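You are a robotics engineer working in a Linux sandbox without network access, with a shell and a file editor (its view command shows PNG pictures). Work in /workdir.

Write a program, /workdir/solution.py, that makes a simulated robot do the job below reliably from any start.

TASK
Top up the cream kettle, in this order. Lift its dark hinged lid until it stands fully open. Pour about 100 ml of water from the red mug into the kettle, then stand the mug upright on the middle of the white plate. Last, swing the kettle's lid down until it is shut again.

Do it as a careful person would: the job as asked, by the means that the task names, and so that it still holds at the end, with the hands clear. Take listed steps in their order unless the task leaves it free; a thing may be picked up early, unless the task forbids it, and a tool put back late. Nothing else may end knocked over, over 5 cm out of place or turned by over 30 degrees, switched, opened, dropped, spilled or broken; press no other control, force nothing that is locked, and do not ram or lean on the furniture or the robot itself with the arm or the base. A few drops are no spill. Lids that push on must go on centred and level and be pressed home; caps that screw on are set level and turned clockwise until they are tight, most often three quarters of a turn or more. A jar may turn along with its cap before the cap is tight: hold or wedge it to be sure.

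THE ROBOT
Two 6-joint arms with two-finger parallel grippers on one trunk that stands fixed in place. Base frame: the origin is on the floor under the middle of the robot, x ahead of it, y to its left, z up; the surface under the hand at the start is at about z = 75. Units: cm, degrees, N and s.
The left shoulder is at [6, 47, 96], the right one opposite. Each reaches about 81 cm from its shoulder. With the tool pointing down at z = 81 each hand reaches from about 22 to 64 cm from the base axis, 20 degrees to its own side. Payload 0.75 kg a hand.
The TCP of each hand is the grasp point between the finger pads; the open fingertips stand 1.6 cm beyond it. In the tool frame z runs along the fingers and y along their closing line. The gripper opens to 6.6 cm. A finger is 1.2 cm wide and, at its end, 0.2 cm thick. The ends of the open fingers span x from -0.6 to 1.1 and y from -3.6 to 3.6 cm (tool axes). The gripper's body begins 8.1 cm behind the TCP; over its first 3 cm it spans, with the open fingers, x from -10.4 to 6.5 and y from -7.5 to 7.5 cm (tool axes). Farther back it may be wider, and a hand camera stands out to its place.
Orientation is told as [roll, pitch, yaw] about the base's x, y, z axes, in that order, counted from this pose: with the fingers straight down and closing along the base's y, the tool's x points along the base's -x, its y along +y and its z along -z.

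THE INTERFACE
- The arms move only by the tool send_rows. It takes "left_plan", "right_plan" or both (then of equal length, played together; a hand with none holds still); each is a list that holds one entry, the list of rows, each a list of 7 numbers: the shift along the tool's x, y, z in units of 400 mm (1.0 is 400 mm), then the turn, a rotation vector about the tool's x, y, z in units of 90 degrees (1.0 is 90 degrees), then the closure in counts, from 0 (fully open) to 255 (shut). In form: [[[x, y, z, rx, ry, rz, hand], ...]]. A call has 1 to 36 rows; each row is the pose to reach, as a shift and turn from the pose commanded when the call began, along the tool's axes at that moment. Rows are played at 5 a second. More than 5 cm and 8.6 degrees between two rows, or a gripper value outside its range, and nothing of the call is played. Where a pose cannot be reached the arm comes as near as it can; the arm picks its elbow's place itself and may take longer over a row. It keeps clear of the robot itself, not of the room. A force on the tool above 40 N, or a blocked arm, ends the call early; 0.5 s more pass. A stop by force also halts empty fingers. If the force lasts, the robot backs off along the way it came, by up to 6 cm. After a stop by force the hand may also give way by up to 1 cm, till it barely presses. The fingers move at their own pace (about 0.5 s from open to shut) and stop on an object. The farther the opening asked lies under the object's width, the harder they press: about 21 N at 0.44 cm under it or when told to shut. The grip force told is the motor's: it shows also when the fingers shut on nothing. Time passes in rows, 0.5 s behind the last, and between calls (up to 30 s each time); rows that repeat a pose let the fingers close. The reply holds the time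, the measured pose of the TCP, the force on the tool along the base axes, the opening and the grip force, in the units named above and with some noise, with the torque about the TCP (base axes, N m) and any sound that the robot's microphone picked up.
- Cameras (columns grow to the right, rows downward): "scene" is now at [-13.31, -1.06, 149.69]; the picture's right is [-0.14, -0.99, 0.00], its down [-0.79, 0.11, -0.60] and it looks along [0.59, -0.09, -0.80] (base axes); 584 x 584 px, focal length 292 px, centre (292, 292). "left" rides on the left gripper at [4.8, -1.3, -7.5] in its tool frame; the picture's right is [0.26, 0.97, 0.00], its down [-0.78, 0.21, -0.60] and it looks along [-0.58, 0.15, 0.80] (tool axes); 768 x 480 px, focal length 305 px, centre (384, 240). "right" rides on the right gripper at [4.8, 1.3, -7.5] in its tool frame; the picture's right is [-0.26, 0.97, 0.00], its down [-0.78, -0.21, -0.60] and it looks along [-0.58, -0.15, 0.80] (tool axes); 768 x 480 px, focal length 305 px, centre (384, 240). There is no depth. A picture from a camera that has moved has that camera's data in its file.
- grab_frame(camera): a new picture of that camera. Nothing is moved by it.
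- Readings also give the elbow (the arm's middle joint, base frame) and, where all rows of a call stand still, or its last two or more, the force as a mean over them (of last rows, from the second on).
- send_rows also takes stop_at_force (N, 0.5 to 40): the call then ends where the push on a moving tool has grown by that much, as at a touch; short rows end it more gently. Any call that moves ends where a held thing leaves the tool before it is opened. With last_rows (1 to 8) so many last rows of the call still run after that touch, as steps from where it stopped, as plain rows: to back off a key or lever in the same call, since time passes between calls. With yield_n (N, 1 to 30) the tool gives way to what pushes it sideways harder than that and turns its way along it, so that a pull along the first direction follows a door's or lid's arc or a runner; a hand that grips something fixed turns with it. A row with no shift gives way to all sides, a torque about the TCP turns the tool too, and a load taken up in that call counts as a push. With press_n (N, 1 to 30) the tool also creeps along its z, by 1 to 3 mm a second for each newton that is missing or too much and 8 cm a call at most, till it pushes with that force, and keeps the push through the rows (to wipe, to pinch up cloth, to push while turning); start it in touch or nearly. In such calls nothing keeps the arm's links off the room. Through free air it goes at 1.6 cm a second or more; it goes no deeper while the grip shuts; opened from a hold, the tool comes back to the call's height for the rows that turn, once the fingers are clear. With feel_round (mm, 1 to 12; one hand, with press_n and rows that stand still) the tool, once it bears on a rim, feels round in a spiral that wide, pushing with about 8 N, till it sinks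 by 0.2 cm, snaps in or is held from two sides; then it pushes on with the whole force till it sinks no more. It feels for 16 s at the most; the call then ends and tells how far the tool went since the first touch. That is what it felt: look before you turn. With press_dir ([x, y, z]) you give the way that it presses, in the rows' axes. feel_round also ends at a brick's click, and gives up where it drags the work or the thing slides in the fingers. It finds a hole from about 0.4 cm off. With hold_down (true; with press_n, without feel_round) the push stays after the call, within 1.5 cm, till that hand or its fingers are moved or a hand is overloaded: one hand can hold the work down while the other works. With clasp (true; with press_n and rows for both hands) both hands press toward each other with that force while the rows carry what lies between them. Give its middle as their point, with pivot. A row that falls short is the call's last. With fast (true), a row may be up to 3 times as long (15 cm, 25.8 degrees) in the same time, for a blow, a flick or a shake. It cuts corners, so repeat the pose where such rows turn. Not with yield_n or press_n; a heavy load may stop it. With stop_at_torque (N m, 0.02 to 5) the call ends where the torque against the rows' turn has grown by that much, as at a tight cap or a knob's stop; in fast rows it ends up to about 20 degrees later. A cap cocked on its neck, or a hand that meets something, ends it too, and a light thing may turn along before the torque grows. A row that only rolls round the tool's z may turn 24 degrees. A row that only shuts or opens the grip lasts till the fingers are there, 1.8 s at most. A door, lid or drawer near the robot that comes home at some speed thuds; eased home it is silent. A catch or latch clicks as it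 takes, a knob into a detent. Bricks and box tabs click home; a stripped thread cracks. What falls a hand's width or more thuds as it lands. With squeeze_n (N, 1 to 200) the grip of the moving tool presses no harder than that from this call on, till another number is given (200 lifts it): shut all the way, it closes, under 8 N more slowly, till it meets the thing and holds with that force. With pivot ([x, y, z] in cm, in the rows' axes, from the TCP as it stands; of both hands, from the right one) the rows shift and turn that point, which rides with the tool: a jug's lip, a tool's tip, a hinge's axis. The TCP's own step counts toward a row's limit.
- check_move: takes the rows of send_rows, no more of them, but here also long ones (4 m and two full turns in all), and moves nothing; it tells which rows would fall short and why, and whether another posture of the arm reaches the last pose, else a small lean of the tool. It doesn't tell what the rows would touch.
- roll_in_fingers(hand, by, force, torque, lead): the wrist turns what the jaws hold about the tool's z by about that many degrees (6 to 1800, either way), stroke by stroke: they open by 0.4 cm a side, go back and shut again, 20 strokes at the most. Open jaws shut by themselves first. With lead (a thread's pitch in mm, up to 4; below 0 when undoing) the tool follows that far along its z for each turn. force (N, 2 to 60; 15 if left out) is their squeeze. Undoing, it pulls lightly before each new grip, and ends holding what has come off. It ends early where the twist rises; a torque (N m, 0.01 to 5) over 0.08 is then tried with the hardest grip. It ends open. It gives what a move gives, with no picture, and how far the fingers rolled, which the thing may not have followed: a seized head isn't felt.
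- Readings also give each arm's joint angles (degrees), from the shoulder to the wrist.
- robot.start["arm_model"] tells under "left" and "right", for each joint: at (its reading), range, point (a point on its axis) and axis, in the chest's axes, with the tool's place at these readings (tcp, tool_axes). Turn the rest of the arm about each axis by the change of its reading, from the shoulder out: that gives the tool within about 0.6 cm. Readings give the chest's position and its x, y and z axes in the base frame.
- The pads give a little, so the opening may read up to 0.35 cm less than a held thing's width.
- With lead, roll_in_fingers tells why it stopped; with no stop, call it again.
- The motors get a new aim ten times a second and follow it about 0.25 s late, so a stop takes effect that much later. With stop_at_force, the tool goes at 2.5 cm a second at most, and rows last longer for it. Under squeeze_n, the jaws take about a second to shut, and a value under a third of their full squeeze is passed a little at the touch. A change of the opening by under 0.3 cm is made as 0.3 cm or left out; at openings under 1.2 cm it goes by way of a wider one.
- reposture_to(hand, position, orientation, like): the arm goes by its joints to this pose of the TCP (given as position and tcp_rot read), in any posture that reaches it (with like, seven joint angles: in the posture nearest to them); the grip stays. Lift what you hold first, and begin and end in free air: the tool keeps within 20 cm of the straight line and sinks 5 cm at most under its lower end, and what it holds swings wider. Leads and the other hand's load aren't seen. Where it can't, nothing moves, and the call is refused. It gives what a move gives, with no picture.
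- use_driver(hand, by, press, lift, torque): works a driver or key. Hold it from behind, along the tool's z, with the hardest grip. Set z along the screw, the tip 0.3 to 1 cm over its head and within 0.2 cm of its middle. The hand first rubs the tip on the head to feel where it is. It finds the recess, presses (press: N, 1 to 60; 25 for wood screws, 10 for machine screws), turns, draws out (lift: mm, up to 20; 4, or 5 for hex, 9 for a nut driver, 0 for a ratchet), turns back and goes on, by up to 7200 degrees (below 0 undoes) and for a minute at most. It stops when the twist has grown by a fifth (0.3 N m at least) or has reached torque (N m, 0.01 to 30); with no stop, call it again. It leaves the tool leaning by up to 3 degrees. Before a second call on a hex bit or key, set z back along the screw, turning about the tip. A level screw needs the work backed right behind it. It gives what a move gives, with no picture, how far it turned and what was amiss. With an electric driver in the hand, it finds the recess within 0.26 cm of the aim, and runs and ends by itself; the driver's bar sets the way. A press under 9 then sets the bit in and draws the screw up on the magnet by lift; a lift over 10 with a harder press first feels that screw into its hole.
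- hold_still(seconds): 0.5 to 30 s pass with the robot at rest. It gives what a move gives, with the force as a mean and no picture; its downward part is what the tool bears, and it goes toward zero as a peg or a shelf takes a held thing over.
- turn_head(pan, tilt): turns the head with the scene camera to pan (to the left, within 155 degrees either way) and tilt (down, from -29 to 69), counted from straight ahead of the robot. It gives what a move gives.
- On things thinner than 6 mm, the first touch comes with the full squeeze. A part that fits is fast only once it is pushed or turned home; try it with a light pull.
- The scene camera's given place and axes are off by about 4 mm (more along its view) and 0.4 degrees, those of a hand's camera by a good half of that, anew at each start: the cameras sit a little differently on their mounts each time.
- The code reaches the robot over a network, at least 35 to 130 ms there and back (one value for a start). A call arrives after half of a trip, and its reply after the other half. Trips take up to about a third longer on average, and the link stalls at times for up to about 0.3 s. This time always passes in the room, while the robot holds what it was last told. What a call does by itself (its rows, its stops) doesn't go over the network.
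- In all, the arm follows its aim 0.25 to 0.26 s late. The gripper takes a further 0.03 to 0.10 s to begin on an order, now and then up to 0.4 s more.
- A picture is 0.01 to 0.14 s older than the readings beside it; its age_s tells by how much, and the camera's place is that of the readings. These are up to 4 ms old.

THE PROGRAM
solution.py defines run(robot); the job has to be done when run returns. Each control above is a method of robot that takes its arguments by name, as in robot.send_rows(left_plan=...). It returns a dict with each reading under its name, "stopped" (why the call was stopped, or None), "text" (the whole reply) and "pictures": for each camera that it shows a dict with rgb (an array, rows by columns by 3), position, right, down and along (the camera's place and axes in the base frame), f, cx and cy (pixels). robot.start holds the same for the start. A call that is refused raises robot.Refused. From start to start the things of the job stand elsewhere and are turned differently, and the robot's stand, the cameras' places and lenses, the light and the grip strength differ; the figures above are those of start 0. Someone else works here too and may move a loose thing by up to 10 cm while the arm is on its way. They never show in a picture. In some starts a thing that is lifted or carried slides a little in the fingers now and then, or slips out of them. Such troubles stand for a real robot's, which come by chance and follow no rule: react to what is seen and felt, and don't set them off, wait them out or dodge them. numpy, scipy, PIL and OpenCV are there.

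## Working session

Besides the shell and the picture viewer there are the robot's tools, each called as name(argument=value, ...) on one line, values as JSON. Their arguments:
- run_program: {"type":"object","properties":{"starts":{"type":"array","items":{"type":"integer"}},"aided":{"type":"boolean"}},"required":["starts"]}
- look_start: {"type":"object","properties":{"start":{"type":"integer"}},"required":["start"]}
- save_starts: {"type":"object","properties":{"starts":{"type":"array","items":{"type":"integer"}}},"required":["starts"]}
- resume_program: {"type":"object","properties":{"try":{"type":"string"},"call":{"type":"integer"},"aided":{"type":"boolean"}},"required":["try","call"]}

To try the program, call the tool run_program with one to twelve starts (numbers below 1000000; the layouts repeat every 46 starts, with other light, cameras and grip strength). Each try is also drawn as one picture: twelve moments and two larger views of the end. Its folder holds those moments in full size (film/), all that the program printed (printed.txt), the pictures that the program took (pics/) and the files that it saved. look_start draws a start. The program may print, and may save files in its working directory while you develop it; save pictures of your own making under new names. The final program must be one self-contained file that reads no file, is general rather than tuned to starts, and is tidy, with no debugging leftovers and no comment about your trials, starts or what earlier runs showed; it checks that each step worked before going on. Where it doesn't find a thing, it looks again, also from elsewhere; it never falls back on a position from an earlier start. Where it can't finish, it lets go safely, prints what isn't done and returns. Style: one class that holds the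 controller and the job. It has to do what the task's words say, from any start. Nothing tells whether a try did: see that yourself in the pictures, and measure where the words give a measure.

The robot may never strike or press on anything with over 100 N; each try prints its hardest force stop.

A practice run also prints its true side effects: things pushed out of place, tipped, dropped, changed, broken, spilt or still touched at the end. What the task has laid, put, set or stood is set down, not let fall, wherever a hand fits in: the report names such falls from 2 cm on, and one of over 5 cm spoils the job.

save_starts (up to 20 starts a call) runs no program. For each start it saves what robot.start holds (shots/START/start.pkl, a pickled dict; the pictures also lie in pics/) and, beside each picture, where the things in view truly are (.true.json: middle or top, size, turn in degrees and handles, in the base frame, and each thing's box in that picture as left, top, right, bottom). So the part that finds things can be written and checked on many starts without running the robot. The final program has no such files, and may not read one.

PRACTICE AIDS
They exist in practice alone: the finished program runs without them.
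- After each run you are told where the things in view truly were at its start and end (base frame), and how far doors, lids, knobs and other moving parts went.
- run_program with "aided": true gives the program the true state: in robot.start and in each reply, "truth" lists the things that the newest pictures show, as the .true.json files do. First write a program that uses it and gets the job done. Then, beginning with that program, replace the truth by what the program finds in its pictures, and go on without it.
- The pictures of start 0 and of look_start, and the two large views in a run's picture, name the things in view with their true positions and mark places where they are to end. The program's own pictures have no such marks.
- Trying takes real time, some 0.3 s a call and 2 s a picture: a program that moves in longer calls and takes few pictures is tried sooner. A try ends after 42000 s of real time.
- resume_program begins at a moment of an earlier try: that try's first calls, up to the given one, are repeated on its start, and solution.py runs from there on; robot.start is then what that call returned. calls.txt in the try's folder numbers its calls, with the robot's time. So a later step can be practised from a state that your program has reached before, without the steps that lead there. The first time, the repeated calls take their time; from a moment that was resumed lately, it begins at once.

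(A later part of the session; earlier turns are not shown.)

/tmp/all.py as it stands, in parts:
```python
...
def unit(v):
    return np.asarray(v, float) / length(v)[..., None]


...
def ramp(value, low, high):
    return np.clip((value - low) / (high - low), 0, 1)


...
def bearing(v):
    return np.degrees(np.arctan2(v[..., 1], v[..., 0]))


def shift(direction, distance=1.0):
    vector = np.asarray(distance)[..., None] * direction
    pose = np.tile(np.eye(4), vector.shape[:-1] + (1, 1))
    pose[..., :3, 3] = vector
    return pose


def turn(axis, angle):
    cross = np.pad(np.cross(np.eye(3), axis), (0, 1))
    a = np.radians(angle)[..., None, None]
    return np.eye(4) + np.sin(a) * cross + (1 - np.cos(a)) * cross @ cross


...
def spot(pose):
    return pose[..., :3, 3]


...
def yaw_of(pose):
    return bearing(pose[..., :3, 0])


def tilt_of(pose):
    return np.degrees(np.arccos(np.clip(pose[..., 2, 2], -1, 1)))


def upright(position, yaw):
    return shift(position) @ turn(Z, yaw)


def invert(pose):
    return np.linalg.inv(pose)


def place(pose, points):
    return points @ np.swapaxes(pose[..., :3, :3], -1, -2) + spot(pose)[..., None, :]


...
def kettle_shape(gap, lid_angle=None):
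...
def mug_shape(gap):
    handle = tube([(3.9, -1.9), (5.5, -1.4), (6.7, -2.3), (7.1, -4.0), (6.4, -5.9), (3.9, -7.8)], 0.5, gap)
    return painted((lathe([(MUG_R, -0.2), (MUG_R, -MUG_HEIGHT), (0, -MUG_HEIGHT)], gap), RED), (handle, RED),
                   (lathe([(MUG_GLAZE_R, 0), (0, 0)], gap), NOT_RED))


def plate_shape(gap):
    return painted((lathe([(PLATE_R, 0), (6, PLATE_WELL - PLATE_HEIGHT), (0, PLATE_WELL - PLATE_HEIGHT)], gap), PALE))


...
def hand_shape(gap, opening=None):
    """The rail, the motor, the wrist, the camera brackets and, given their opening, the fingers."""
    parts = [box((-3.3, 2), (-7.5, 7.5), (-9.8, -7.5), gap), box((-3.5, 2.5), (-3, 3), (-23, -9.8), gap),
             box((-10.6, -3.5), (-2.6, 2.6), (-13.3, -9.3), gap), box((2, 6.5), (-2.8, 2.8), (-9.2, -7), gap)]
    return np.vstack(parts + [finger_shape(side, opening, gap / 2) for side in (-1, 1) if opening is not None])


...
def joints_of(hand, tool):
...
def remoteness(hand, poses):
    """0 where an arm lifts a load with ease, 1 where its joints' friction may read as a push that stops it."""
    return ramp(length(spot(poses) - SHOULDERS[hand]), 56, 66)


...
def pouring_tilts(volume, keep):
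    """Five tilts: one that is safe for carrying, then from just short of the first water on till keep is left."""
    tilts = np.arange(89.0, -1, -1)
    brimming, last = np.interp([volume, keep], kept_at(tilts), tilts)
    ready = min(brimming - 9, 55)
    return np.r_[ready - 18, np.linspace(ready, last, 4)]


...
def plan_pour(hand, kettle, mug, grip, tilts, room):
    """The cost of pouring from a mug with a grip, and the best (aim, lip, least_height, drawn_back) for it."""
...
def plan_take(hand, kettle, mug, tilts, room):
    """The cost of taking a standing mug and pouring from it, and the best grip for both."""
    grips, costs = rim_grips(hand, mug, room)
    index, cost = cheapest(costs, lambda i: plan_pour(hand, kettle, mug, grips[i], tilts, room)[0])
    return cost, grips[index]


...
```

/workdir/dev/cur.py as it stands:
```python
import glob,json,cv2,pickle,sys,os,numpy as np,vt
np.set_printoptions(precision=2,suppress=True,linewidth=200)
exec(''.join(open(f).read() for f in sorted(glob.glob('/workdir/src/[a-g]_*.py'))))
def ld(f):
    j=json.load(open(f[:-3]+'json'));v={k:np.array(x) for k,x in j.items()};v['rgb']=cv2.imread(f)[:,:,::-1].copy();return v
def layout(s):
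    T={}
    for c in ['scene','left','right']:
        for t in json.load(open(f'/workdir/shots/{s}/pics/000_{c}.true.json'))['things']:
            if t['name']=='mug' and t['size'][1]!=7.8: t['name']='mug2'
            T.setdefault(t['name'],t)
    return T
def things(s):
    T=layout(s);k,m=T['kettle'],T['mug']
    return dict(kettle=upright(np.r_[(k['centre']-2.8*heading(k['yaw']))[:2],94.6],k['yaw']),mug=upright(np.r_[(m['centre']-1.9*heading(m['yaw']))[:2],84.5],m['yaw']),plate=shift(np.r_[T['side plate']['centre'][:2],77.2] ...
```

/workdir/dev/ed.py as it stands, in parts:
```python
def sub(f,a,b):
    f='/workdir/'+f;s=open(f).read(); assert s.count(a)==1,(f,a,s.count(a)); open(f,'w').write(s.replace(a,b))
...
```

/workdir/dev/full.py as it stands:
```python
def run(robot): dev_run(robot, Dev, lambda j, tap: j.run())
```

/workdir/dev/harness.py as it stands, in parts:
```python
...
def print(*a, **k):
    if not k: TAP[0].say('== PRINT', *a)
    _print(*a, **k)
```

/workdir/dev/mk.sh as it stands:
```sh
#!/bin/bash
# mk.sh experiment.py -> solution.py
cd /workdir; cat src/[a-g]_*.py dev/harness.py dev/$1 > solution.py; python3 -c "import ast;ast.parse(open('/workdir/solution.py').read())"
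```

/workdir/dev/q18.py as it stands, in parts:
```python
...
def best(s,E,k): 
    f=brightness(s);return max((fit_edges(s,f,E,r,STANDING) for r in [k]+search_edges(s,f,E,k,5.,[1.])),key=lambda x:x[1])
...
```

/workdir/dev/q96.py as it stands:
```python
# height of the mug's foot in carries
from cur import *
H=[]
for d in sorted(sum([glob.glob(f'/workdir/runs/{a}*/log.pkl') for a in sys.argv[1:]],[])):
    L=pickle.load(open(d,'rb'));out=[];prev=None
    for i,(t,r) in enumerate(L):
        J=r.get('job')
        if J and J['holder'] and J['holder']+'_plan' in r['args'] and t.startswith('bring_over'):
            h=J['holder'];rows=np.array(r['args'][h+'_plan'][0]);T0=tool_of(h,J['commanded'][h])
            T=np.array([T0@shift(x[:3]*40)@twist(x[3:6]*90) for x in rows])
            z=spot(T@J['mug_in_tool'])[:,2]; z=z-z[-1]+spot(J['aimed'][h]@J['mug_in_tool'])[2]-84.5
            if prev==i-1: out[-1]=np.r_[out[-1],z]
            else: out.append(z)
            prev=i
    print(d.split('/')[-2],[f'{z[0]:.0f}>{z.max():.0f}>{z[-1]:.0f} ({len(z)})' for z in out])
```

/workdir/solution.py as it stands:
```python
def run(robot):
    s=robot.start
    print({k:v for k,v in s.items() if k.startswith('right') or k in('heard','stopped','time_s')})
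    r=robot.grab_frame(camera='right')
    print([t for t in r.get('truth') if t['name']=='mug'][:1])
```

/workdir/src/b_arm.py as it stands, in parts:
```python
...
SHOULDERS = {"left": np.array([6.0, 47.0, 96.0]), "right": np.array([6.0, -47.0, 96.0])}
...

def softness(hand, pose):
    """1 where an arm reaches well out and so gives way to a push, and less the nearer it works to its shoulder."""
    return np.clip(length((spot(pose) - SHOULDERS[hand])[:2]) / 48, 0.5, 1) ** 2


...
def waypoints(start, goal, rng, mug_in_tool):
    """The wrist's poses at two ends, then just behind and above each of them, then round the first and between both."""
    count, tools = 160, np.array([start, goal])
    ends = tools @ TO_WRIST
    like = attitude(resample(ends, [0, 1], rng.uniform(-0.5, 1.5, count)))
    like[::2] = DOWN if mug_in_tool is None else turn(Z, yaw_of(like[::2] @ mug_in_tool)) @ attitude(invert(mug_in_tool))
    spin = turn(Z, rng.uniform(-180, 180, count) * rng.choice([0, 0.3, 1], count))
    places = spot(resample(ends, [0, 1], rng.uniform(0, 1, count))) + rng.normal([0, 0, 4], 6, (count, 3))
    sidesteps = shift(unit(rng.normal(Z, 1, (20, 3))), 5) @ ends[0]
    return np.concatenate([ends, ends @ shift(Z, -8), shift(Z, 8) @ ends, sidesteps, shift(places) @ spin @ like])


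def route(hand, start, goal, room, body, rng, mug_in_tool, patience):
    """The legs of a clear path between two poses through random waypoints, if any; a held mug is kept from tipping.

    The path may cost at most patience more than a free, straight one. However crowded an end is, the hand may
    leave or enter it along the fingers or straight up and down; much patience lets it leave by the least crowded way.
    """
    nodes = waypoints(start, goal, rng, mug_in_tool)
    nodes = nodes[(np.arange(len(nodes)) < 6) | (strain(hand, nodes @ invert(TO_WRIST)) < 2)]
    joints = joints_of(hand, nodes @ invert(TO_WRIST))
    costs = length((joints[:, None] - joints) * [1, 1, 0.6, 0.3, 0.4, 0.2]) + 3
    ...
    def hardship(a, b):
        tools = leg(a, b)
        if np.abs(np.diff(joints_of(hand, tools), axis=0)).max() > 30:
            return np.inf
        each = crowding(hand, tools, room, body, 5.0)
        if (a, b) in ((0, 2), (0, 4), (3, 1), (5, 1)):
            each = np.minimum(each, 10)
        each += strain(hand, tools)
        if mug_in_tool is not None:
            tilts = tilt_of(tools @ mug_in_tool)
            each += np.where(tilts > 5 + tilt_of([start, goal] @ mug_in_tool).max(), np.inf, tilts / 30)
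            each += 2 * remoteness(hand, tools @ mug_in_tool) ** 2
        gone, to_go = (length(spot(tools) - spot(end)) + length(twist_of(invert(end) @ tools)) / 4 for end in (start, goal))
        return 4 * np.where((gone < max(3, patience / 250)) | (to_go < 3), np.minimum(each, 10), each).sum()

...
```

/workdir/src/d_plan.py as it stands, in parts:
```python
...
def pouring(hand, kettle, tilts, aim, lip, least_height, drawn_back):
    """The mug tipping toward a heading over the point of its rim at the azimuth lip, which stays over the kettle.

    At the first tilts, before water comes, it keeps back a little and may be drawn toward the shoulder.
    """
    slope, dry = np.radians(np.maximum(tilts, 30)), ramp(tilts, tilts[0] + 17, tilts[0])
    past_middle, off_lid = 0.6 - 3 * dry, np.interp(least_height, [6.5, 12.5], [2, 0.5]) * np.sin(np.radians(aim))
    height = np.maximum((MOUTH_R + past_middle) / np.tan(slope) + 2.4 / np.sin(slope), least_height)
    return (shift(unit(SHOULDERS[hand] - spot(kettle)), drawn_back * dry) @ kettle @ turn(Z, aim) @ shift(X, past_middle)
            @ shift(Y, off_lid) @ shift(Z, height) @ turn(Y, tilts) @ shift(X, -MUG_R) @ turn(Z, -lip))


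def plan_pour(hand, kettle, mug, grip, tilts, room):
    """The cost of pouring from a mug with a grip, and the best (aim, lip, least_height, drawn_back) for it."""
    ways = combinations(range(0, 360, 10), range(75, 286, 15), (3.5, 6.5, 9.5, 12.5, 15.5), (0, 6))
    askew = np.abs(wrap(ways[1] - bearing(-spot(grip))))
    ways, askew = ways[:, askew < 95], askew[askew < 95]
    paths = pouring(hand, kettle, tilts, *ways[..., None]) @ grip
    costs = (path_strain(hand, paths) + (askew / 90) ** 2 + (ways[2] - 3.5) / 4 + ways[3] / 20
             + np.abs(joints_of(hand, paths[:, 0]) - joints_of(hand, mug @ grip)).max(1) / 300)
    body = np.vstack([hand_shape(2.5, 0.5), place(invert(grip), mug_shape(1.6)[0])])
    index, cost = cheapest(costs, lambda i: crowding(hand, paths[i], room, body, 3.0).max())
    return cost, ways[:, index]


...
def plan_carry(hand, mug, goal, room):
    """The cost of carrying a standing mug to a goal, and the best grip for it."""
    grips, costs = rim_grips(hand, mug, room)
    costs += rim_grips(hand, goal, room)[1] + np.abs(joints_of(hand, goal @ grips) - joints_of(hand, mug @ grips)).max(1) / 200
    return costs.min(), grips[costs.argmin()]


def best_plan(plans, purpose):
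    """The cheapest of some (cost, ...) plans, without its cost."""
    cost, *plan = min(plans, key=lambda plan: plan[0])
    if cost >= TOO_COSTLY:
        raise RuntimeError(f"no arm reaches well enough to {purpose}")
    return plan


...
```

View /tmp/a.png

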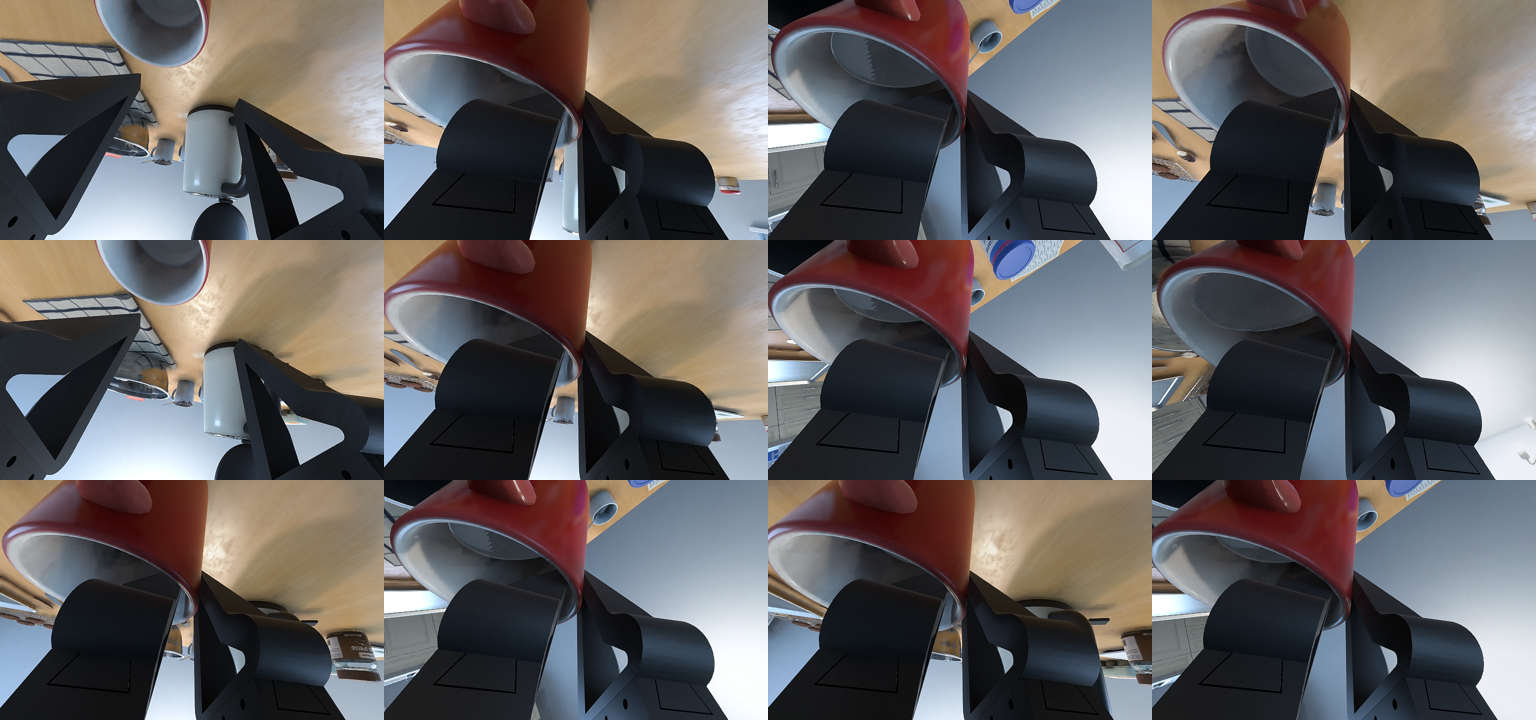

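```bash
cd /workdir/dev; ls ../shots | wc -l; cat > q97.py <<'E'
from cur import *
from multiprocessing import Pool
def one(s):
    T=things(s);k=T['kettle']
    room=cKDTree(np.vstack([place(k,kettle_shape(.8,82)[0]),place(T['plate'],plate_shape(.8)[0])]))
    tilts=pouring_tilts(128,28);best=[]
    for h in SHOULDERS:
      for i,m in enumerate([T['mug']]+[upright(np.array([30,0,84.5]),y) for y in(0,120,240)]):
        extra=2*remoteness(h,np.array([m,k])).max()+(i>0)*2
        if best and extra>min(b[0] for b in best): continue
        c,g=plan_take(h,k,m,tilts,room);best.append((c+extra,h,i,g,m))
    c,h,i,g,m=min(best,key=lambda b:b[0])
    o=f'{s} {h} st{i} c{c:.1f} az{bearing(spot(g)):.0f} lean{np.degrees(np.arcsin(invert(g)[0,2])):.0f} |'
    for pv in (0,8,15,-8):
        cc,w=plan_pour(h,k,m,shift(Z,.8*(pv!=0))@g@turn(Y,pv),tilts,room);o+=f' {cc:.1f}'+(f' {w}' if pv==0 or (pv==8 and len(sys.argv)>1) else '')
    return o
if __name__=='__main__':
    with Pool(2) as p:
        for o in p.imap(one,[int(a) for a in sys.argv[1:]] or range(46)): print(o)
E
export OMP_NUM_THREADS=1 OPENBLAS_NUM_THREADS=1; time python q97.py
```

```text
60
Still running in the background as job /tmp/bash_jobs.1000/505a78d61724 (pid 12797).
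```

```bash
cat /tmp/bash_jobs.1000/505a78d61724/stdout | tr -s ' '; ls /workdir/shots | tr '\n' ' '
```

```text
60
0 left st0 c2.7 az-63 lean12 | 0.9 [ 90. 150. 3.5 0. ] 0.8 0.8 1.0
1 left st3 c2.5 az-63 lean-0 | 0.5 [ 90. 150. 3.5 0. ] 0.4 0.4 0.7
2 left st0 c3.8 az-117 lean-14 | 2.7 [330. 75. 12.5 6. ] 2.8 3.2 2.8
3 left st3 c6.3 az117 lean-14 | 3.6 [ 30. 270. 15.5 6. ] 4.0 4.5 2.9
4 left st1 c5.6 az-87 lean-14 | 2.7 [ 30. 105. 12.5 6. ] 3.0 2.9 2.2
5 right st0 c4.0 az63 lean-28 | 1.2 [ 60. 255. 3.5 6. ] 1.8 2.7 0.7
6 left st0 c1.4 az57 lean12 | 1.3 [ 70. 270. 6.5 0. ] 0.5 0.7 1.9
7 left st0 c2.8 az63 lean-0 | 2.8 [ 0. 270. 12.5 6. ] 2.6 3.1 2.7
8 left st3 c5.4 az-87 lean12 | 2.8 [320. 120. 9.5 6. ] 2.7 1.8 2.9
9 left st3 c4.1 az117 lean-14 | 1.9 [ 80. 285. 9.5 0. ] 1.8 2.9 2.4
10 left st0 c5.4 az-93 lean-28 | 3.3 [30. 75. 12.5 6. ] 3.7 109.2 3.0
11 left st0 c0.8 az-57 lean-14 | 0.6 [ 80. 135. 3.5 0. ] 0.7 0.8 0.6
12 left st1 c2.9 az-87 lean-14 | 0.7 [ 90. 150. 3.5 0. ] 0.9 1.0 1.0
13 left st0 c2.8 az87 lean-14 | 2.0 [ 80. 255. 9.5 0. ] 1.8 3.0 2.5
14 left st0 c1.3 az57 lean12 | 1.1 [ 80. 270. 3.5 0. ] 0.9 0.8 1.7
15 left st1 c3.2 az-87 lean-14 | 0.7 [ 90. 150. 3.5 0. ] 0.9 1.1 1.3
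16 left st0 c3.2 az-93 lean-28 | 0.8 [310. 90. 3.5 0. ] 0.8 2.4 1.0
17 left st0 c2.5 az-63 lean12 | 1.7 [ 90. 195. 3.5 0. ] 1.2 1.2 2.3
18 left st2 c6.2 az63 lean-14 | 3.1 [340. 270. 12.5 6. ] 5.2 9.7 2.9
19 left st3 c3.7 az-57 lean12 | 1.3 [280. 90. 3.5 0. ] 0.7 0.9 2.0
20 left st0 c4.7 az-57 lean-28 | 2.4 [ 90. 195. 6.5 0. ] 1.9 2.5 2.1
21 left st0 c6.7 az63 lean-28 | 3.8 [ 0. 285. 15.5 6. ] 8.6 inf 3.6
22 left st1 c3.8 az-93 lean12 | 1.6 [ 90. 165. 3.5 0. ] 1.3 1.2 3.7
23 left st0 c1.2 az-63 lean12 | 1.0 [ 80. 150. 3.5 0. ] 0.7 1.0 1.2
24 left st0 c1.6 az123 lean12 | 1.3 [270. 225. 3.5 0. ] 1.9 1.6 1.6
25 left st2 c2.6 az-93 lean-14 | 0.3 [280. 90. 3.5 0. ] 0.3 0.6 0.3
26 left st0 c1.8 az-93 lean-28 | 0.8 [300. 75. 3.5 0. ] 0.9 2.5 0.9
27 left st0 c1.2 az63 lean-14 | 0.3 [ 90. 240. 3.5 0. ] 0.3 0.3 0.3
28 left st0 c0.5 az57 lean-0 | 0.5 [ 90. 270. 3.5 0. ] 0.5 0.5 0.5
29 left st0 c3.3 az87 lean-0 | 2.9 [ 0. 240. 12.5 6. ] 2.7 3.0 2.9
30 left st0 c2.3 az-57 lean-14 | 2.1 [ 90. 210. 6.5 0. ] 2.7 2.7 1.7
31 left st2 c2.6 az93 lean-14 | 0.3 [ 80. 285. 3.5 0. ] 0.4 1.5 0.3
32 left st0 c0.6 az63 lean-0 | 0.5 [270. 210. 3.5 0. ] 0.5 0.5 0.7
33 left st2 c2.5 az-93 lean-14 | 0.3 [270. 75. 3.5 0. ] 0.3 1.2 0.3
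34 left st0 c2.9 az-117 lean-14 | 2.0 [280. 75. 9.5 0. ] 2.3 3.4 2.5
35 left st3 c2.6 az-57 lean-14 | 0.3 [ 80. 135. 3.5 0. ] 0.6 1.0 0.3
36 left st0 c2.9 az63 lean-14 | 2.0 [280. 255. 9.5 0. ] 3.2 3.5 2.4
37 left st0 c2.1 az-57 lean-14 | 1.9 [280. 135. 9.5 0. ] 1.8 2.5 2.4
38 left st0 c0.6 az-57 lean-14 | 0.3 [ 80. 135. 3.5 0. ] 0.4 0.6 0.4
39 left st2 c3.3 az93 lean-0 | 1.3 [ 80. 255. 6.5 0. ] 1.2 2.4 0.9
40 left st2 c2.6 az63 lean-0 | 0.6 [270. 210. 3.5 0. ] 0.6 0.6 0.8
41 left st0 c1.8 az-123 lean-0 | 1.8 [280. 75. 6.5 0. ] 1.9 3.5 1.6
42 left st0 c3.7 az117 lean-28 | 1.8 [280. 240. 6.5 0. ] 1.8 2.1 1.6
43 left st2 c2.5 az93 lean-14 | 0.3 [ 80. 270. 3.5 0. ] 0.4 1.2 0.3
44 left st1 c3.0 az87 lean-14 | 0.8 [270. 210. 3.5 0. ] 0.9 1.0 0.6
45 left st3 c4.2 az-57 lean-14 | 2.0 [280. 135. 9.5 0. ] 3.3 3.7 2.5
0 1 10 11 12 13 133 14 15 16 17 179 18 19 2 20 21 22 225 23 24 25 26 27 271 28 29 3 30 31 317 32 33 34 35 36 363 37 38 39 4 40 409 41 42 43 44 45 455 5 501 547 593 6 639 685 7 8 87 9 
```

```bash
cd /workdir/dev; cp -r ../src ../old/src_ctx11_start; sed -i 's/range(75, 286, 15)/range(45, 316, 15)/' ../src/d_plan.py; export OMP_NUM_THREADS=1 OPENBLAS_NUM_THREADS=1; time python q97.py 10 21 18 3 | tr -s ' '
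```

```text
10 left st0 c5.3 az-123 lean-28 | 3.2 [30. 45. 12.5 6. ] 3.6 [20. 45. 12.5 6. ] 109.1 3.0
21 left st0 c6.7 az63 lean-28 | 3.8 [ 10. 300. 15.5 6. ] 4.8 [ 20. 300. 12.5 6. ] 114.2 3.6
18 left st1 c6.2 az-147 lean-14 | 3.0 [340. 60. 12.5 6. ] 3.4 [350. 90. 12.5 6. ] 4.8 2.9
3 left st3 c6.3 az117 lean-14 | 3.6 [ 30. 270. 15.5 6. ] 4.0 [ 30. 240. 15.5 6. ] 4.5 2.9
real	1m13.872s
user	2m3.659s
sys	0m9.745s
```

```bash
cd /workdir/dev; sed -i 's/range(45, 316, 15)/range(60, 301, 15)/' ../src/d_plan.py; cat > q98.py <<'E'
from cur import *
import cur
cur.TOO_COSTLY=1e9
P=pouring
for s,az,side in ((10,-90,0),(21,60,0)):
    T=things(s);k=T['kettle'];m=T['mug']
    room=cKDTree(np.vstack([place(k,kettle_shape(.8,82)[0]),place(T['plate'],plate_shape(.8)[0])]))
    tilts=pouring_tilts(128,28);cur.pouring=P
    c,g=plan_take('left',k,m,tilts,room)
    for wet in (0,1.5,2.5):
      cur.pouring=lambda *a:shift(unit(SHOULDERS['left']-spot(k)),wet)@P(*a)
      for pv in (0,8,12,15,20):
        gg=shift(Z,.8*(pv!=0))@g@turn(Y,pv)
        cur.TOO_COSTLY=200
        cc,w=plan_pour('left',k,m,gg,tilts,room);q=joints_of('left',cur.pouring('left',k,tilts,*w)@gg)
        print(s,wet,pv,'%.1f'%cc,w,'elbow',q[:,2].round(),'bend',q[:,4].round())
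E
time python q98.py | tr -s ' '
```

```text
10 0 0 3.3 [30. 75. 12.5 6. ] elbow [64. 57. 64. 70. 75.] bend [50. 48. 45. 46. 49.]
10 0 8 3.3 [20. 60. 12.5 6. ] elbow [58. 58. 66. 73. 79.] bend [57. 49. 46. 46. 50.]
10 0 12 3.4 [20. 60. 12.5 6. ] elbow [51. 51. 61. 69. 75.] bend [64. 56. 51. 50. 53.]
10 0 15 8.4 [20. 60. 12.5 6. ] elbow [45. 45. 56. 65. 72.] bend [70. 62. 56. 54. 56.]
10 0 20 100.0 [20. 60. 9.5 6. ] elbow [42. 41. 53. 62. 69.] bend [74. 67. 61. 59. 61.]
10 1.5 0 3.0 [40. 75. 12.5 6. ] elbow [70. 58. 63. 67. 71.] bend [54. 57. 57. 58. 61.]
10 1.5 8 3.3 [30. 60. 12.5 6. ] elbow [63. 58. 65. 70. 75.] bend [60. 59. 58. 59. 62.]
10 1.5 12 3.4 [20. 60. 12.5 6. ] elbow [57. 58. 67. 74. 80.] bend [62. 54. 50. 50. 54.]
10 1.5 15 3.5 [20. 60. 12.5 6. ] elbow [52. 53. 62. 70. 77.] bend [67. 60. 55. 54. 56.]
10 1.5 20 33.9 [20. 60. 12.5 6. ] elbow [42. 43. 55. 64. 71.] bend [77. 69. 62. 60. 61.]
10 2.5 0 2.8 [20. 60. 12.5 0. ] elbow [56. 76. 82. 87. 91.] bend [46. 35. 35. 39. 46.]
10 2.5 8 3.2 [40. 60. 12.5 6. ] elbow [66. 54. 59. 64. 68.] bend [66. 70. 70. 71. 74.]
10 2.5 12 3.6 [30. 60. 12.5 6. ] elbow [61. 55. 63. 69. 74.] bend [66. 65. 63. 63. 66.]
10 2.5 15 4.2 [30. 60. 12.5 6. ] elbow [56. 50. 58. 65. 70.] bend [71. 69. 67. 66. 68.]
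10 2.5 20 6.1 [20. 60. 12.5 6. ] elbow [47. 48. 59. 67. 74.] bend [75. 67. 61. 60. 61.]
21 0 0 3.8 [ 10. 300. 15.5 6. ] elbow [56. 61. 68. 74. 78.] bend [39. 26. 24. 30. 40.]
21 0 8 4.8 [ 20. 300. 12.5 6. ] elbow [48. 59. 70. 77. 82.] bend [47. 24. 15. 20. 33.]
21 0 12 32.8 [ 10. 300. 12.5 6. ] elbow [42. 52. 64. 72. 78.] bend [58. 40. 33. 33. 39.]
21 0 15 114.2 [ 20. 300. 9.5 6. ] elbow [43. 57. 68. 77. 83.] bend [55. 32. 21. 21. 31.]
21 0 20 inf [ 0. 150. 3.5 0. ] elbow [11. 11. 11. 11. 34.] bend [94. 83. 76. 70. 61.]
21 1.5 0 3.4 [350. 255. 12.5 6. ] elbow [51. 50. 59. 67. 73.] bend [52. 42. 36. 34. 37.]
21 1.5 8 3.1 [ 0. 285. 12.5 6. ] elbow [53. 57. 66. 74. 79.] bend [53. 42. 37. 38. 44.]
21 1.5 12 3.9 [ 10. 300. 12.5 6. ] elbow [51. 59. 69. 77. 82.] bend [55. 38. 32. 33. 40.]
21 1.5 15 9.4 [ 0. 300. 12.5 6. ] elbow [44. 49. 60. 69. 75.] bend [65. 54. 48. 47. 51.]
21 1.5 20 40.2 [ 10. 300. 9.5 6. ] elbow [43. 53. 65. 74. 81.] bend [65. 47. 38. 37. 41.]
21 2.5 0 2.7 [350. 255. 12.5 6. ] elbow [56. 54. 63. 70. 76.] bend [50. 41. 35. 34. 37.]
21 2.5 8 3.0 [350. 285. 12.5 6. ] elbow [57. 56. 64. 70. 75.] bend [57. 52. 50. 51. 56.]
21 2.5 12 3.3 [ 0. 300. 12.5 6. ] elbow [55. 59. 68. 75. 80.] bend [58. 48. 45. 46. 52.]
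21 2.5 15 3.8 [ 0. 300. 12.5 6. ] elbow [50. 54. 64. 72. 78.] bend [63. 52. 47. 47. 52.]
21 2.5 20 23.2 [350. 300. 9.5 6. ] elbow [46. 43. 54. 62. 68.] bend [73. 68. 63. 63. 65.]
real	0m5.707s
user	0m5.524s
sys	0m0.382s
```

```bash
cd /workdir/dev; cat ed.py | head -20; python - <<'E'
from ed import *
sub('src/d_plan.py','''    At the first tilts, before water comes, it keeps back a little and may be drawn toward the shoulder.
''','''    At the first tilts, before water comes, it keeps back a little and may be drawn toward the shoulder; drawn far,
    it also pours nearer to that side of the mouth.
''')
sub('src/d_plan.py','''    return (shift(unit(SHOULDERS[hand] - spot(kettle)), drawn_back * dry) @ kettle @ turn(Z, aim) @ shift(X, past_middle)
            @ shift(Y, off_lid) @ shift(Z, height) @ turn(Y, tilts) @ shift(X, -MUG_R) @ turn(Z, -lip))''',
'''    nearer = shift(unit(SHOULDERS[hand] - spot(kettle)), np.maximum(drawn_back * dry, drawn_back - 7.5))
    return (nearer @ kettle @ turn(Z, aim) @ shift(X, past_middle) @ shift(Y, off_lid) @ shift(Z, height)
            @ turn(Y, tilts) @ shift(X, -MUG_R) @ turn(Z, -lip))''')
sub('src/d_plan.py','12.5, 15.5), (0, 6))','12.5, 15.5), (0, 6, 9))')
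sub('src/d_plan.py','+ ways[3] / 20','+ (ways[3] / 8) ** 4')
sub('src/b_arm.py','''def softness(''','''def drop(mugs):
    """0 for a mug just above the table, 1 for one that is unlikely to land upright if it falls."""
    return ramp(spot(mugs)[..., 2] - MUG_HEIGHT - TABLE_Z, 4, 12)


def softness(''')
sub('src/b_arm.py','''    return np.concatenate([ends, ends @ shift(Z, -8), shift(Z, 8) @ ends, sidesteps, shift(places) @ spin @ like])''',
'''    lifts = [shift(Z, height) @ ends for height in (8, 3.5, 1.5)]
    return np.concatenate([ends, ends @ shift(Z, -8), *lifts, sidesteps, shift(places) @ spin @ like])''')
sub('src/b_arm.py','''            tilts = tilt_of(tools @ mug_in_tool)
            each += np.where(tilts > 5 + tilt_of([start, goal] @ mug_in_tool).max(), np.inf, tilts / 30)
            each += 2 * remoteness(hand, tools @ mug_in_tool) ** 2
''','''            mugs, ends = tools @ mug_in_tool, [start, goal] @ mug_in_tool
            each += np.where(tilt_of(mugs) > 5 + tilt_of(ends).max(), np.inf, tilt_of(mugs) / 30)
            each += 2 * remoteness(hand, mugs) ** 2 + 2 * np.maximum(drop(mugs) - drop(ends).max(), 0)
''')
sub('src/b_arm.py','a held mug is kept from tipping.','a held mug is kept level and low.')
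E
cat > q99.py <<'E'
from cur import *
from multiprocessing import Pool
def one(s):
    T=things(s);k=T['kettle'];rng=np.random.default_rng(s)
    K=cKDTree(place(k,kettle_shape(.8,82)[0]));P=cKDTree(place(T['plate'],plate_shape(.8)[0]));room=cKDTree(np.vstack([K.data,P.data]))
    o=f'{s}';sp=np.array([30,0,84.5]);pl=spot(T['plate'])*[1,1,0]+85.3*Z
    for m,g in ((T['mug'],pl),(upright(sp,s*40),pl),(T['mug'],sp)):
        try: grip,goal=best_plan([(*plan_carry('right',m,x,room),x) for x in upright(np.tile(g,(3,1)),yaw_of(m)+np.arange(0,360,120))],'')
        except RuntimeError: o+=' | -';continue
        mi=invert(grip);body=np.vstack([hand_shape(2,.5),place(mi,mug_shape(1.2)[0])])
        for pat in (200,350,600,1000,2000):
            legs=route('right',shift(Z,2.2)@m@grip,shift(Z,4)@goal@grip,room,body,rng,mi,pat)
            if legs: break
        t=np.concatenate(legs);pts=place(t,body).reshape(-1,3)
        o+=f' | p{pat} n{len(legs)} h{spot(t@mi)[:,2].max()-84.5:.1f} gap {P.query(pts,distance_upper_bound=9)[0].min():.1f} {K.query(pts,distance_upper_bound=9)[0].min():.0f}'
    return o
with Pool(2) as p:
    for o in p.imap(one,range(0,46,2)): print(o)
E
export OMP_NUM_THREADS=1 OPENBLAS_NUM_THREADS=1; time python q99.py
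```

```text
def sub(f,a,b):
    f='/workdir/'+f;s=open(f).read(); assert s.count(a)==1,(f,a,s.count(a)); open(f,'w').write(s.replace(a,b))
def between(f,a,b,new):
    f='/workdir/'+f;s=open(f).read(); i=s.index(a); j=len(s) if b is None else s.index(b,i+1); open(f,'w').write(s[:i]+new+s[j:])
0 | p200 n2 h7.2 gap 3.9 7 | p200 n3 h6.6 gap 3.5 5 | p200 n2 h5.2 gap inf 6
2 | p200 n2 h7.1 gap 3.7 inf | p200 n3 h7.0 gap 3.8 inf | p200 n2 h4.2 gap inf inf
4 | p200 n2 h6.4 gap 3.3 inf | p200 n3 h6.9 gap 3.9 inf | p200 n2 h4.0 gap inf inf
6 | p200 n2 h6.9 gap 3.8 inf | p200 n3 h6.0 gap 3.4 inf | p200 n1 h4.0 gap 8.2 inf
8 | p200 n3 h6.5 gap 3.7 8 | p200 n3 h6.1 gap 3.1 1 | p200 n3 h4.6 gap 6.2 0
10 | p200 n2 h6.7 gap 3.4 inf | p200 n3 h5.8 gap 3.2 inf | p200 n2 h4.0 gap 6.7 inf
12 | p200 n2 h6.7 gap 3.3 inf | p200 n3 h6.1 gap 3.4 5 | p200 n2 h4.0 gap 7.7 5
14 | p200 n3 h5.8 gap 3.3 inf | p200 n3 h6.0 gap 3.3 inf | p200 n2 h4.1 gap inf inf
16 | p200 n3 h6.3 gap 3.3 inf | p200 n3 h6.3 gap 3.3 inf | p200 n2 h4.0 gap inf inf
18 | p200 n2 h6.3 gap 3.4 inf | p200 n3 h5.7 gap 3.3 inf | p200 n2 h4.5 gap inf inf
20 | p200 n3 h6.3 gap 3.1 7 | p200 n3 h6.1 gap 3.2 4 | p200 n2 h4.3 gap inf inf
22 | p200 n3 h7.0 gap 4.0 6 | p200 n3 h6.3 gap 3.2 8 | p200 n2 h4.7 gap inf 8
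24 | p200 n3 h6.6 gap 3.6 inf | p200 n3 h6.1 gap 3.3 inf | p200 n1 h4.0 gap inf inf
26 | p200 n2 h6.9 gap 3.6 inf | p200 n2 h6.5 gap 3.1 inf | p200 n2 h5.4 gap inf inf
28 | p200 n2 h6.6 gap 2.9 inf | p200 n2 h7.1 gap 2.0 inf | p200 n2 h5.5 gap 3.0 inf
30 | p200 n2 h6.5 gap 3.6 inf | p200 n2 h7.0 gap 3.4 inf | p200 n1 h4.0 gap 6.7 inf
32 | p200 n2 h6.6 gap 3.5 inf | p200 n3 h6.3 gap 3.6 inf | p200 n1 h4.0 gap 9.0 inf
34 | p200 n2 h6.8 gap 3.6 inf | p200 n3 h5.9 gap 3.5 inf | p200 n2 h4.0 gap inf inf
36 | p200 n2 h6.1 gap 3.2 inf | p200 n3 h7.0 gap 3.9 inf | p200 n2 h5.1 gap 8.1 inf
38 | p200 n2 h6.9 gap 3.5 7 | p200 n2 h7.2 gap 3.8 inf | p200 n2 h4.0 gap 6.7 7
40 | p200 n3 h6.0 gap 3.6 inf | p200 n3 h6.9 gap 3.6 inf | p200 n2 h4.6 gap 8.5 inf
42 | p200 n3 h6.7 gap 3.7 inf | p200 n3 h6.3 gap 3.2 7 | p200 n2 h4.0 gap inf 6
44 | p200 n3 h6.2 gap 3.3 7 | p200 n3 h5.9 gap 3.3 7 | p200 n2 h4.0 gap inf 6
real	4m3.220s
user	7m41.425s
sys	0m0.120s
```

```bash
cd /workdir/dev; ./mk.sh full.py
```

```text
(no output)
```

run_program(starts=[775,792,757,773,827,754], aided=true)

```text
start 775: the program ran to its end; ended at 788 s after 243 calls; force stops 0; side effects: none; picture: runs/070_start775/film.png
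truly, at the start (base frame, cm): kettle lid middle [40.9, 17.8, 94.9], turned to -0.0 degrees (shut 0.0, open 82.0); mug middle [25.2, -13.2, 79.7], turned 179.0 degrees; kettle middle [43.0, 19.7, 84.8], turned 43.0 degrees; side plate middle [31.1, -32.0, 76.1], turned -100.0 degrees
truly, at the end (base frame, cm): kettle lid middle [40.7, 17.8, 94.9], turned to -0.0 degrees (shut 0.0, open 82.0); mug middle [30.1, -30.5, 80.2], turned 120.0 degrees; kettle middle [42.7, 19.8, 84.8], turned 46.0 degrees; side plate middle [31.1, -32.0, 76.1], turned -100.0 degrees; lid middle [52.0, 42.0, 85.3], turned -80.0 degrees; teaspoon middle [30.0, 70.0, 75.7], turned -90.0 degrees; choc spread jar middle [52.0, 42.0, 80.5], turned -80.0 degrees; dial middle [50.0, 79.5, 79.8], turned to 0.0 degrees (shut 0.0, open 355.0)
truly, parts that move: kettle lid turns from 0 (shut) to 82 (open) degrees: -0 at the start, -0 to 82 on the way, -0 at the end; kitchen scale tare button slides from 0 (shut) to 2 (open) mm: -0 at the start, -0 to -0 on the way, -0 at the end; kettle switch turns from 0 (shut) to 14 (open) degrees: -0 at the start, -0 to -0 on the way, 0 at the end; dial turns from 0 (shut) to 355 (open) degrees: 0 at the start, 0 to 0 on the way, 0 at the end
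poured about 97 ml
done

start 792: the program ran to its end; ended at 739 s after 228 calls; force stops 0; side effects: none; picture: runs/070_start792/film.png
truly, at the start (base frame, cm): kettle lid middle [61.9, 18.9, 94.9], turned to -0.0 degrees (shut 0.0, open 82.0); mug middle [37.5, -3.7, 79.7], turned -166.0 degrees; kettle middle [59.1, 18.6, 84.8], turned -173.0 degrees; side plate middle [33.9, -23.0, 76.1], turned -89.0 degrees
truly, at the end (base frame, cm): kettle lid middle [61.9, 19.0, 94.9], turned to -0.0 degrees (shut 0.0, open 82.0); mug middle [32.3, -22.9, 80.2], turned 176.0 degrees; kettle middle [59.1, 18.7, 84.8], turned -172.0 degrees; side plate middle [33.9, -23.0, 76.1], turned -89.0 degrees; lid middle [62.0, 47.0, 85.3], turned -80.0 degrees; teaspoon middle [40.0, 75.0, 75.7], turned -90.0 degrees
truly, parts that move: kettle lid turns from 0 (shut) to 82 (open) degrees: -0 at the start, -0 to 82 on the way, -0 at the end; kettle switch turns from 0 (shut) to 14 (open) degrees: -0 at the start, -0 to -0 on the way, 0 at the end; kitchen scale tare button slides from 0 (shut) to 2 (open) mm: -0 at the start, -0 to -0 on the way, -0 at the end
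poured about 103 ml
done

start 757: the program ran to its end; ended at 784 s after 243 calls; force stops 2, the hardest at 40 N; side effects: none; picture: runs/070_start757/film.png
truly, at the start (base frame, cm): kettle lid middle [57.3, 4.8, 94.9], turned to -0.0 degrees (shut 0.0, open 82.0); mug middle [36.6, -2.3, 79.7], turned 167.0 degrees; kettle middle [57.1, 7.6, 84.8], turned 96.0 degrees; side plate middle [31.7, -43.3, 76.1], turned 74.0 degrees; teaspoon middle [35.0, 60.0, 75.7], turned -90.0 degrees
truly, at the end (base frame, cm): kettle lid middle [57.1, 4.8, 94.9], turned to -0.0 degrees (shut 0.0, open 82.0); mug middle [29.9, -43.4, 80.2], turned -176.0 degrees; kettle middle [56.7, 7.6, 84.8], turned 99.0 degrees; side plate middle [31.7, -43.3, 76.1], turned 74.0 degrees; teaspoon middle [35.0, 60.0, 75.7], turned -90.0 degrees; dial middle [55.0, 69.5, 79.8], turned to 0.0 degrees (shut 0.0, open 355.0); lid middle [57.0, 32.0, 85.3], turned -80.0 degrees
truly, parts that move: kettle lid turns from 0 (shut) to 82 (open) degrees: -0 at the start, -0 to 82 on the way, -0 at the end; dial turns from 0 (shut) to 355 (open) degrees: 0 at the start, 0 to 0 on the way, 0 at the end; kettle switch turns from 0 (shut) to 14 (open) degrees: 0 at the start, 0 to 0 on the way, 0 at the end
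trouble: the left arm was stopped: stopped in row 16 (left hand): the force on the tool passed its limit at 40 N (the readings are from after the stop); the commanded pose is now the measured one
trouble: the left arm was stopped: stopped in row 4 (left hand): the force on the tool passed its limit at 40 N (the readings are from after the stop); the commanded pose is now the measured one
poured about 96 ml
done

start 773: the program ran to its end; ended at 801 s after 230 calls; force stops 0; side effects: none; picture: runs/070_start773/film.png
truly, at the start (base frame, cm): kettle lid middle [53.6, 25.4, 94.9], turned to -0.0 degrees (shut 0.0, open 82.0); mug middle [32.4, 5.4, 79.7], turned -88.0 degrees; kettle middle [51.1, 26.7, 84.8], turned 154.0 degrees; side plate middle [32.5, -19.6, 76.1], turned 96.0 degrees; kettle switch middle [53.1, 36.4, 77.2], turned to -0.0 degrees (shut 0.0, open 14.0)
truly, at the end (base frame, cm): kettle lid middle [53.6, 25.4, 94.9], turned to -0.0 degrees (shut 0.0, open 82.0); mug middle [30.9, -20.7, 80.2], turned -142.0 degrees; kettle middle [51.1, 26.7, 84.8], turned 153.0 degrees; side plate middle [32.5, -19.6, 76.1], turned 96.0 degrees; lid middle [57.0, 52.0, 85.3], turned -80.0 degrees; choc spread jar middle [57.0, 52.0, 80.5], turned -80.0 degrees; teaspoon middle [35.0, 80.0, 75.7], turned -90.0 degrees
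truly, parts that move: kettle lid turns from 0 (shut) to 82 (open) degrees: -0 at the start, -0 to 82 on the way, -0 at the end; kettle switch turns from 0 (shut) to 14 (open) degrees: -0 at the start, -0 to -0 on the way, 0 at the end; kitchen scale tare button slides from 0 (shut) to 2 (open) mm: -0 at the start, -0 to -0 on the way, -0 at the end
poured about 103 ml
done

start 827: the program ran to its end; ended at 799 s after 260 calls; force stops 0; side effects: none; picture: runs/070_start827/film.png
truly, at the start (base frame, cm): kettle lid middle [52.9, 18.4, 94.9], turned to -0.0 degrees (shut 0.0, open 82.0); mug middle [29.9, -14.5, 79.7], turned 156.0 degrees; kettle middle [50.3, 19.5, 84.8], turned 158.0 degrees; side plate middle [30.8, -39.7, 76.1], turned 8.0 degrees; teaspoon middle [35.0, 65.0, 75.7], turned -90.0 degrees
truly, at the end (base frame, cm): kettle lid middle [53.0, 18.6, 94.9], turned to -0.0 degrees (shut 0.0, open 82.0); mug middle [29.8, -41.4, 80.2], turned -121.0 degrees; kettle middle [50.5, 19.9, 84.8], turned 155.0 degrees; side plate middle [30.8, -39.7, 76.1], turned 8.0 degrees; teaspoon middle [35.0, 65.0, 75.7], turned -90.0 degrees; lid middle [57.0, 37.0, 85.3], turned -80.0 degrees
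truly, parts that move: kettle lid turns from 0 (shut) to 82 (open) degrees: -0 at the start, -0 to 82 on the way, -0 at the end; dial turns from 0 (shut) to 355 (open) degrees: 0 at the start, 0 to 0 on the way, 0 at the end; kettle switch turns from 0 (shut) to 14 (open) degrees: -0 at the start, -0 to -0 on the way, 0 at the end; kitchen scale tare button slides from 0 (shut) to 2 (open) mm: -0 at the start, -0 to -0 on the way, -0 at the end
poured about 97 ml
done

start 754: the program ran to its end; ended at 750 s after 253 calls; force stops 0; side effects: none; picture: runs/070_start754/film.png
truly, at the start (base frame, cm): kettle lid middle [54.2, 10.3, 94.9], turned to -0.0 degrees (shut 0.0, open 82.0); mug middle [38.2, -15.3, 79.7], turned -54.0 degrees; kettle middle [53.1, 12.8, 84.8], turned 115.0 degrees; side plate middle [35.7, -39.2, 76.1], turned -88.0 degrees; teaspoon middle [35.0, 65.0, 75.7], turned -90.0 degrees
truly, at the end (base frame, cm): kettle lid middle [54.2, 10.4, 94.9], turned to -0.0 degrees (shut 0.0, open 82.0); mug middle [37.3, -39.4, 80.2], turned -8.0 degrees; kettle middle [53.0, 12.9, 84.8], turned 117.0 degrees; side plate middle [35.7, -39.2, 76.1], turned -88.0 degrees; teaspoon middle [35.0, 65.0, 75.7], turned -90.0 degrees; lid middle [57.0, 37.0, 85.3], turned -80.0 degrees; dial middle [55.0, 74.5, 79.8], turned to 0.0 degrees (shut 0.0, open 355.0)
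truly, parts that move: kettle lid turns from 0 (shut) to 82 (open) degrees: -0 at the start, -0 to 82 on the way, -0 at the end; dial turns from 0 (shut) to 355 (open) degrees: 0 at the start, 0 to 0 on the way, 0 at the end; kettle switch turns from 0 (shut) to 14 (open) degrees: 0 at the start, 0 to 0 on the way, 0 at the end
poured about 97 ml
done
```

```bash
cd /workdir/dev; python q96.py 070; grep -n -B6 -A4 "force on the tool" ../runs/070_start757/dev.txt | grep -v "PRINT" | cut -c1-210 | head -50; grep "== plan" ../runs/070_start757/dev.txt; grep -h "== hold" ../runs/070_start7{57,92}/dev.txt
```

```text
070_start754 ['2>5>4 (32)', '24>27>4 (44)', '2>6>5 (48)']
070_start757 ['24>24>4 (38)', '1>7>5 (49)']
070_start773 ['21>31>4 (91)', '2>8>5 (36)']
070_start775 ['3>5>4 (36)', '21>27>4 (145)', '2>7>5 (38)']
070_start792 ['26>31>4 (138)', '2>7>5 (24)']
070_start827 ['3>5>4 (43)', '21>24>4 (47)', '3>7>5 (48)']
164-126 tip>settle>move l t 409.7 [ 54.3   0.9 111.3] e [-0.7  0.5  0.7] F [-24  14 -12] w 0.46 | lid 81.7 K [57.1,7.6,84.8] 96.0 0 M [54.7,0.4,106.8] 174.0 47 
165-127 pour>tip>move l t 415.6 [ 54.8   3.4 113.1] e [0.1 0.6 0.2] F [ 22 -14  -4] w 0.46 | lid 81.7 K [57.1,7.6,84.8] 96.0 0 M [55.0,0.7,108.1] -177.0 75 
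166-128 pour>tip l t 421.2 [ 54.8   3.4 113.1] e [0.1 0.5 0.3] F [ 23 -13  -4] w 0.46 | lid 81.7 K [57.1,7.6,84.8] 96.0 0 M [55.0,0.7,108.2] -177.0 75 
167-129 tip>see_hold>see_hold PIC 35 left
168-== hold -2.1 [-13.9  -1.7] w 0.46 tilt 78.4 sh 0.70 74 err [ 1.3  0.6 -0.1]
169-130 pour>put_back>move l t 427.7 [ 54.5   1.2 112. ] e [4.2 0.2 3.3] F [-25  16 -11] w 0.43 | lid 81.7 K [57.1,7.6,84.8] 96.0 0 M [54.0,0.0,107.2] 178.0 55 
170:131 pour>put_back>move l t 431.4 [ 52.4   0.4 108.8] e [ 2.2 -0.6  0.1] F [-26  20 -14] w 0.43 | lid 81.7 K [57.1,7.6,84.8] 96.0 0 M [51.8,0.8,104.3] 176.0 34 {'stopped': 'stopped in row 16 (left hand): the
172:132 come_clear>put_back>move l t 432.7 [ 52.3   0.6 108.4] e [ 2.1 -0.4 -0.3] F [-1  1  0] w 0.43 | lid 81.7 K [57.1,7.6,84.8] 96.0 0 M [51.7,0.9,103.9] 176.0 34 {'stopped': 'stopped in row 4 (left hand): t
174-133 come_clear>put_back>move l t 434.7 [ 49.7   1.7 108.1] e [-0.5  0.6 -0.6] F [ 14 -12  -2] w 0.43 | lid 81.7 K [57.1,7.6,84.8] 96.0 0 M [49.1,2.4,103.9] 176.0 27 
175-134 bring_over>travel>move l t 441.8 [ 32.7   1.5 102.3] e [-0.6  0.8  0.7] F [ 11 -18   0] w 0.43 | lid 81.7 K [57.1,7.6,84.8] 96.0 0 M [33.5,3.7,99.3] 149.0 5 
176-135 bring_over>travel>move l t 446.1 [27.1 -2.1 86.6] e [0.1 1.  0.3] F [-2  4  0] w 0.43 | lid 81.7 K [57.1,7.6,84.8] 96.0 0 M [26.2,0.3,83.6] 172.0 5 
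177-136 set_down>see_hold>see_hold PIC 36 left
== plan free the lid 0.4 right
== plan free the lid 0.7
== plan swing the lid 0.9 left
== plan swing the lid 1.4 [30. 50. 20.] swing_by_knob
== plan pour 7.4 0 left
== plan pour 5.0
== plan pour 5.0 [  0.  285.   12.5   9. ]
== plan pour 12.9 0 right
== plan carry the mug 0.3
== plan swing the lid 1.4 left
== plan swing the lid 1.4 [30. 50. 20.] swing_by_knob
== plan press the lid home 2.9 left
== plan press the lid home 2.9
== hold -2.1 [-21.3   0.6] w 0.54 tilt 5.3 sh 0.91 5 err [ 0.8  0.1 -0. ]
== hold -1.9 [-21.8   0. ] w 0.51 tilt 29.4 sh 0.80 29 err [ 1.   0.3 -0.1]
== hold -1.8 [-18.7  -0.5] w 0.46 tilt 49.8 sh 0.71 49 err [ 1.1  0.3 -0.1]
== hold -2.1 [-13.9  -1.7] w 0.46 tilt 78.4 sh 0.70 74 err [ 1.3  0.6 -0.1]
== hold -1.8 [-18.4  -1.5] w 0.43 tilt 4.2 sh 0.82 5 err [1.  0.3 0.1]
== hold -0.5 [-0.   1.1] w 0.35 tilt 1.1 sh 0.95 2 err [-0.1  0.6 -0. ]
== hold 0.1 [0.7 1.3] w 0.35 tilt 1.0 sh 0.93 0 err [0.3 0.9 0. ]
== hold -2.0 [-21.2   0. ] w 0.55 tilt 6.6 sh 0.88 6 err [0.2 0.  0.1]
== hold -2.0 [-20.8  -0. ] w 0.55 tilt 29.7 sh 0.83 30 err [-0.1  0.2 -0. ]
== hold -2.0 [-20.8  -0.1] w 0.55 tilt 47.7 sh 0.88 48 err [-0.1  0.2 -0. ]
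== hold -2.0 [-20.9   0.3] w 0.53 tilt 76.3 sh 0.80 76 err [ 0.   0.2 -0.2]
== hold -2.0 [-20.6   0.4] w 0.53 tilt 0.8 sh 0.87 1 err [ 0.2 -0.   0.1]
== hold -2.1 [-0.3  0.5] w 0.44 tilt 1.5 sh 0.85 2 err [-0.  -0.3  0.1]
== hold -2.0 [-1.2  0.9] w 0.4 tilt 1.8 sh 0.77 2 err [ 0.  -0.3  0.1]
```

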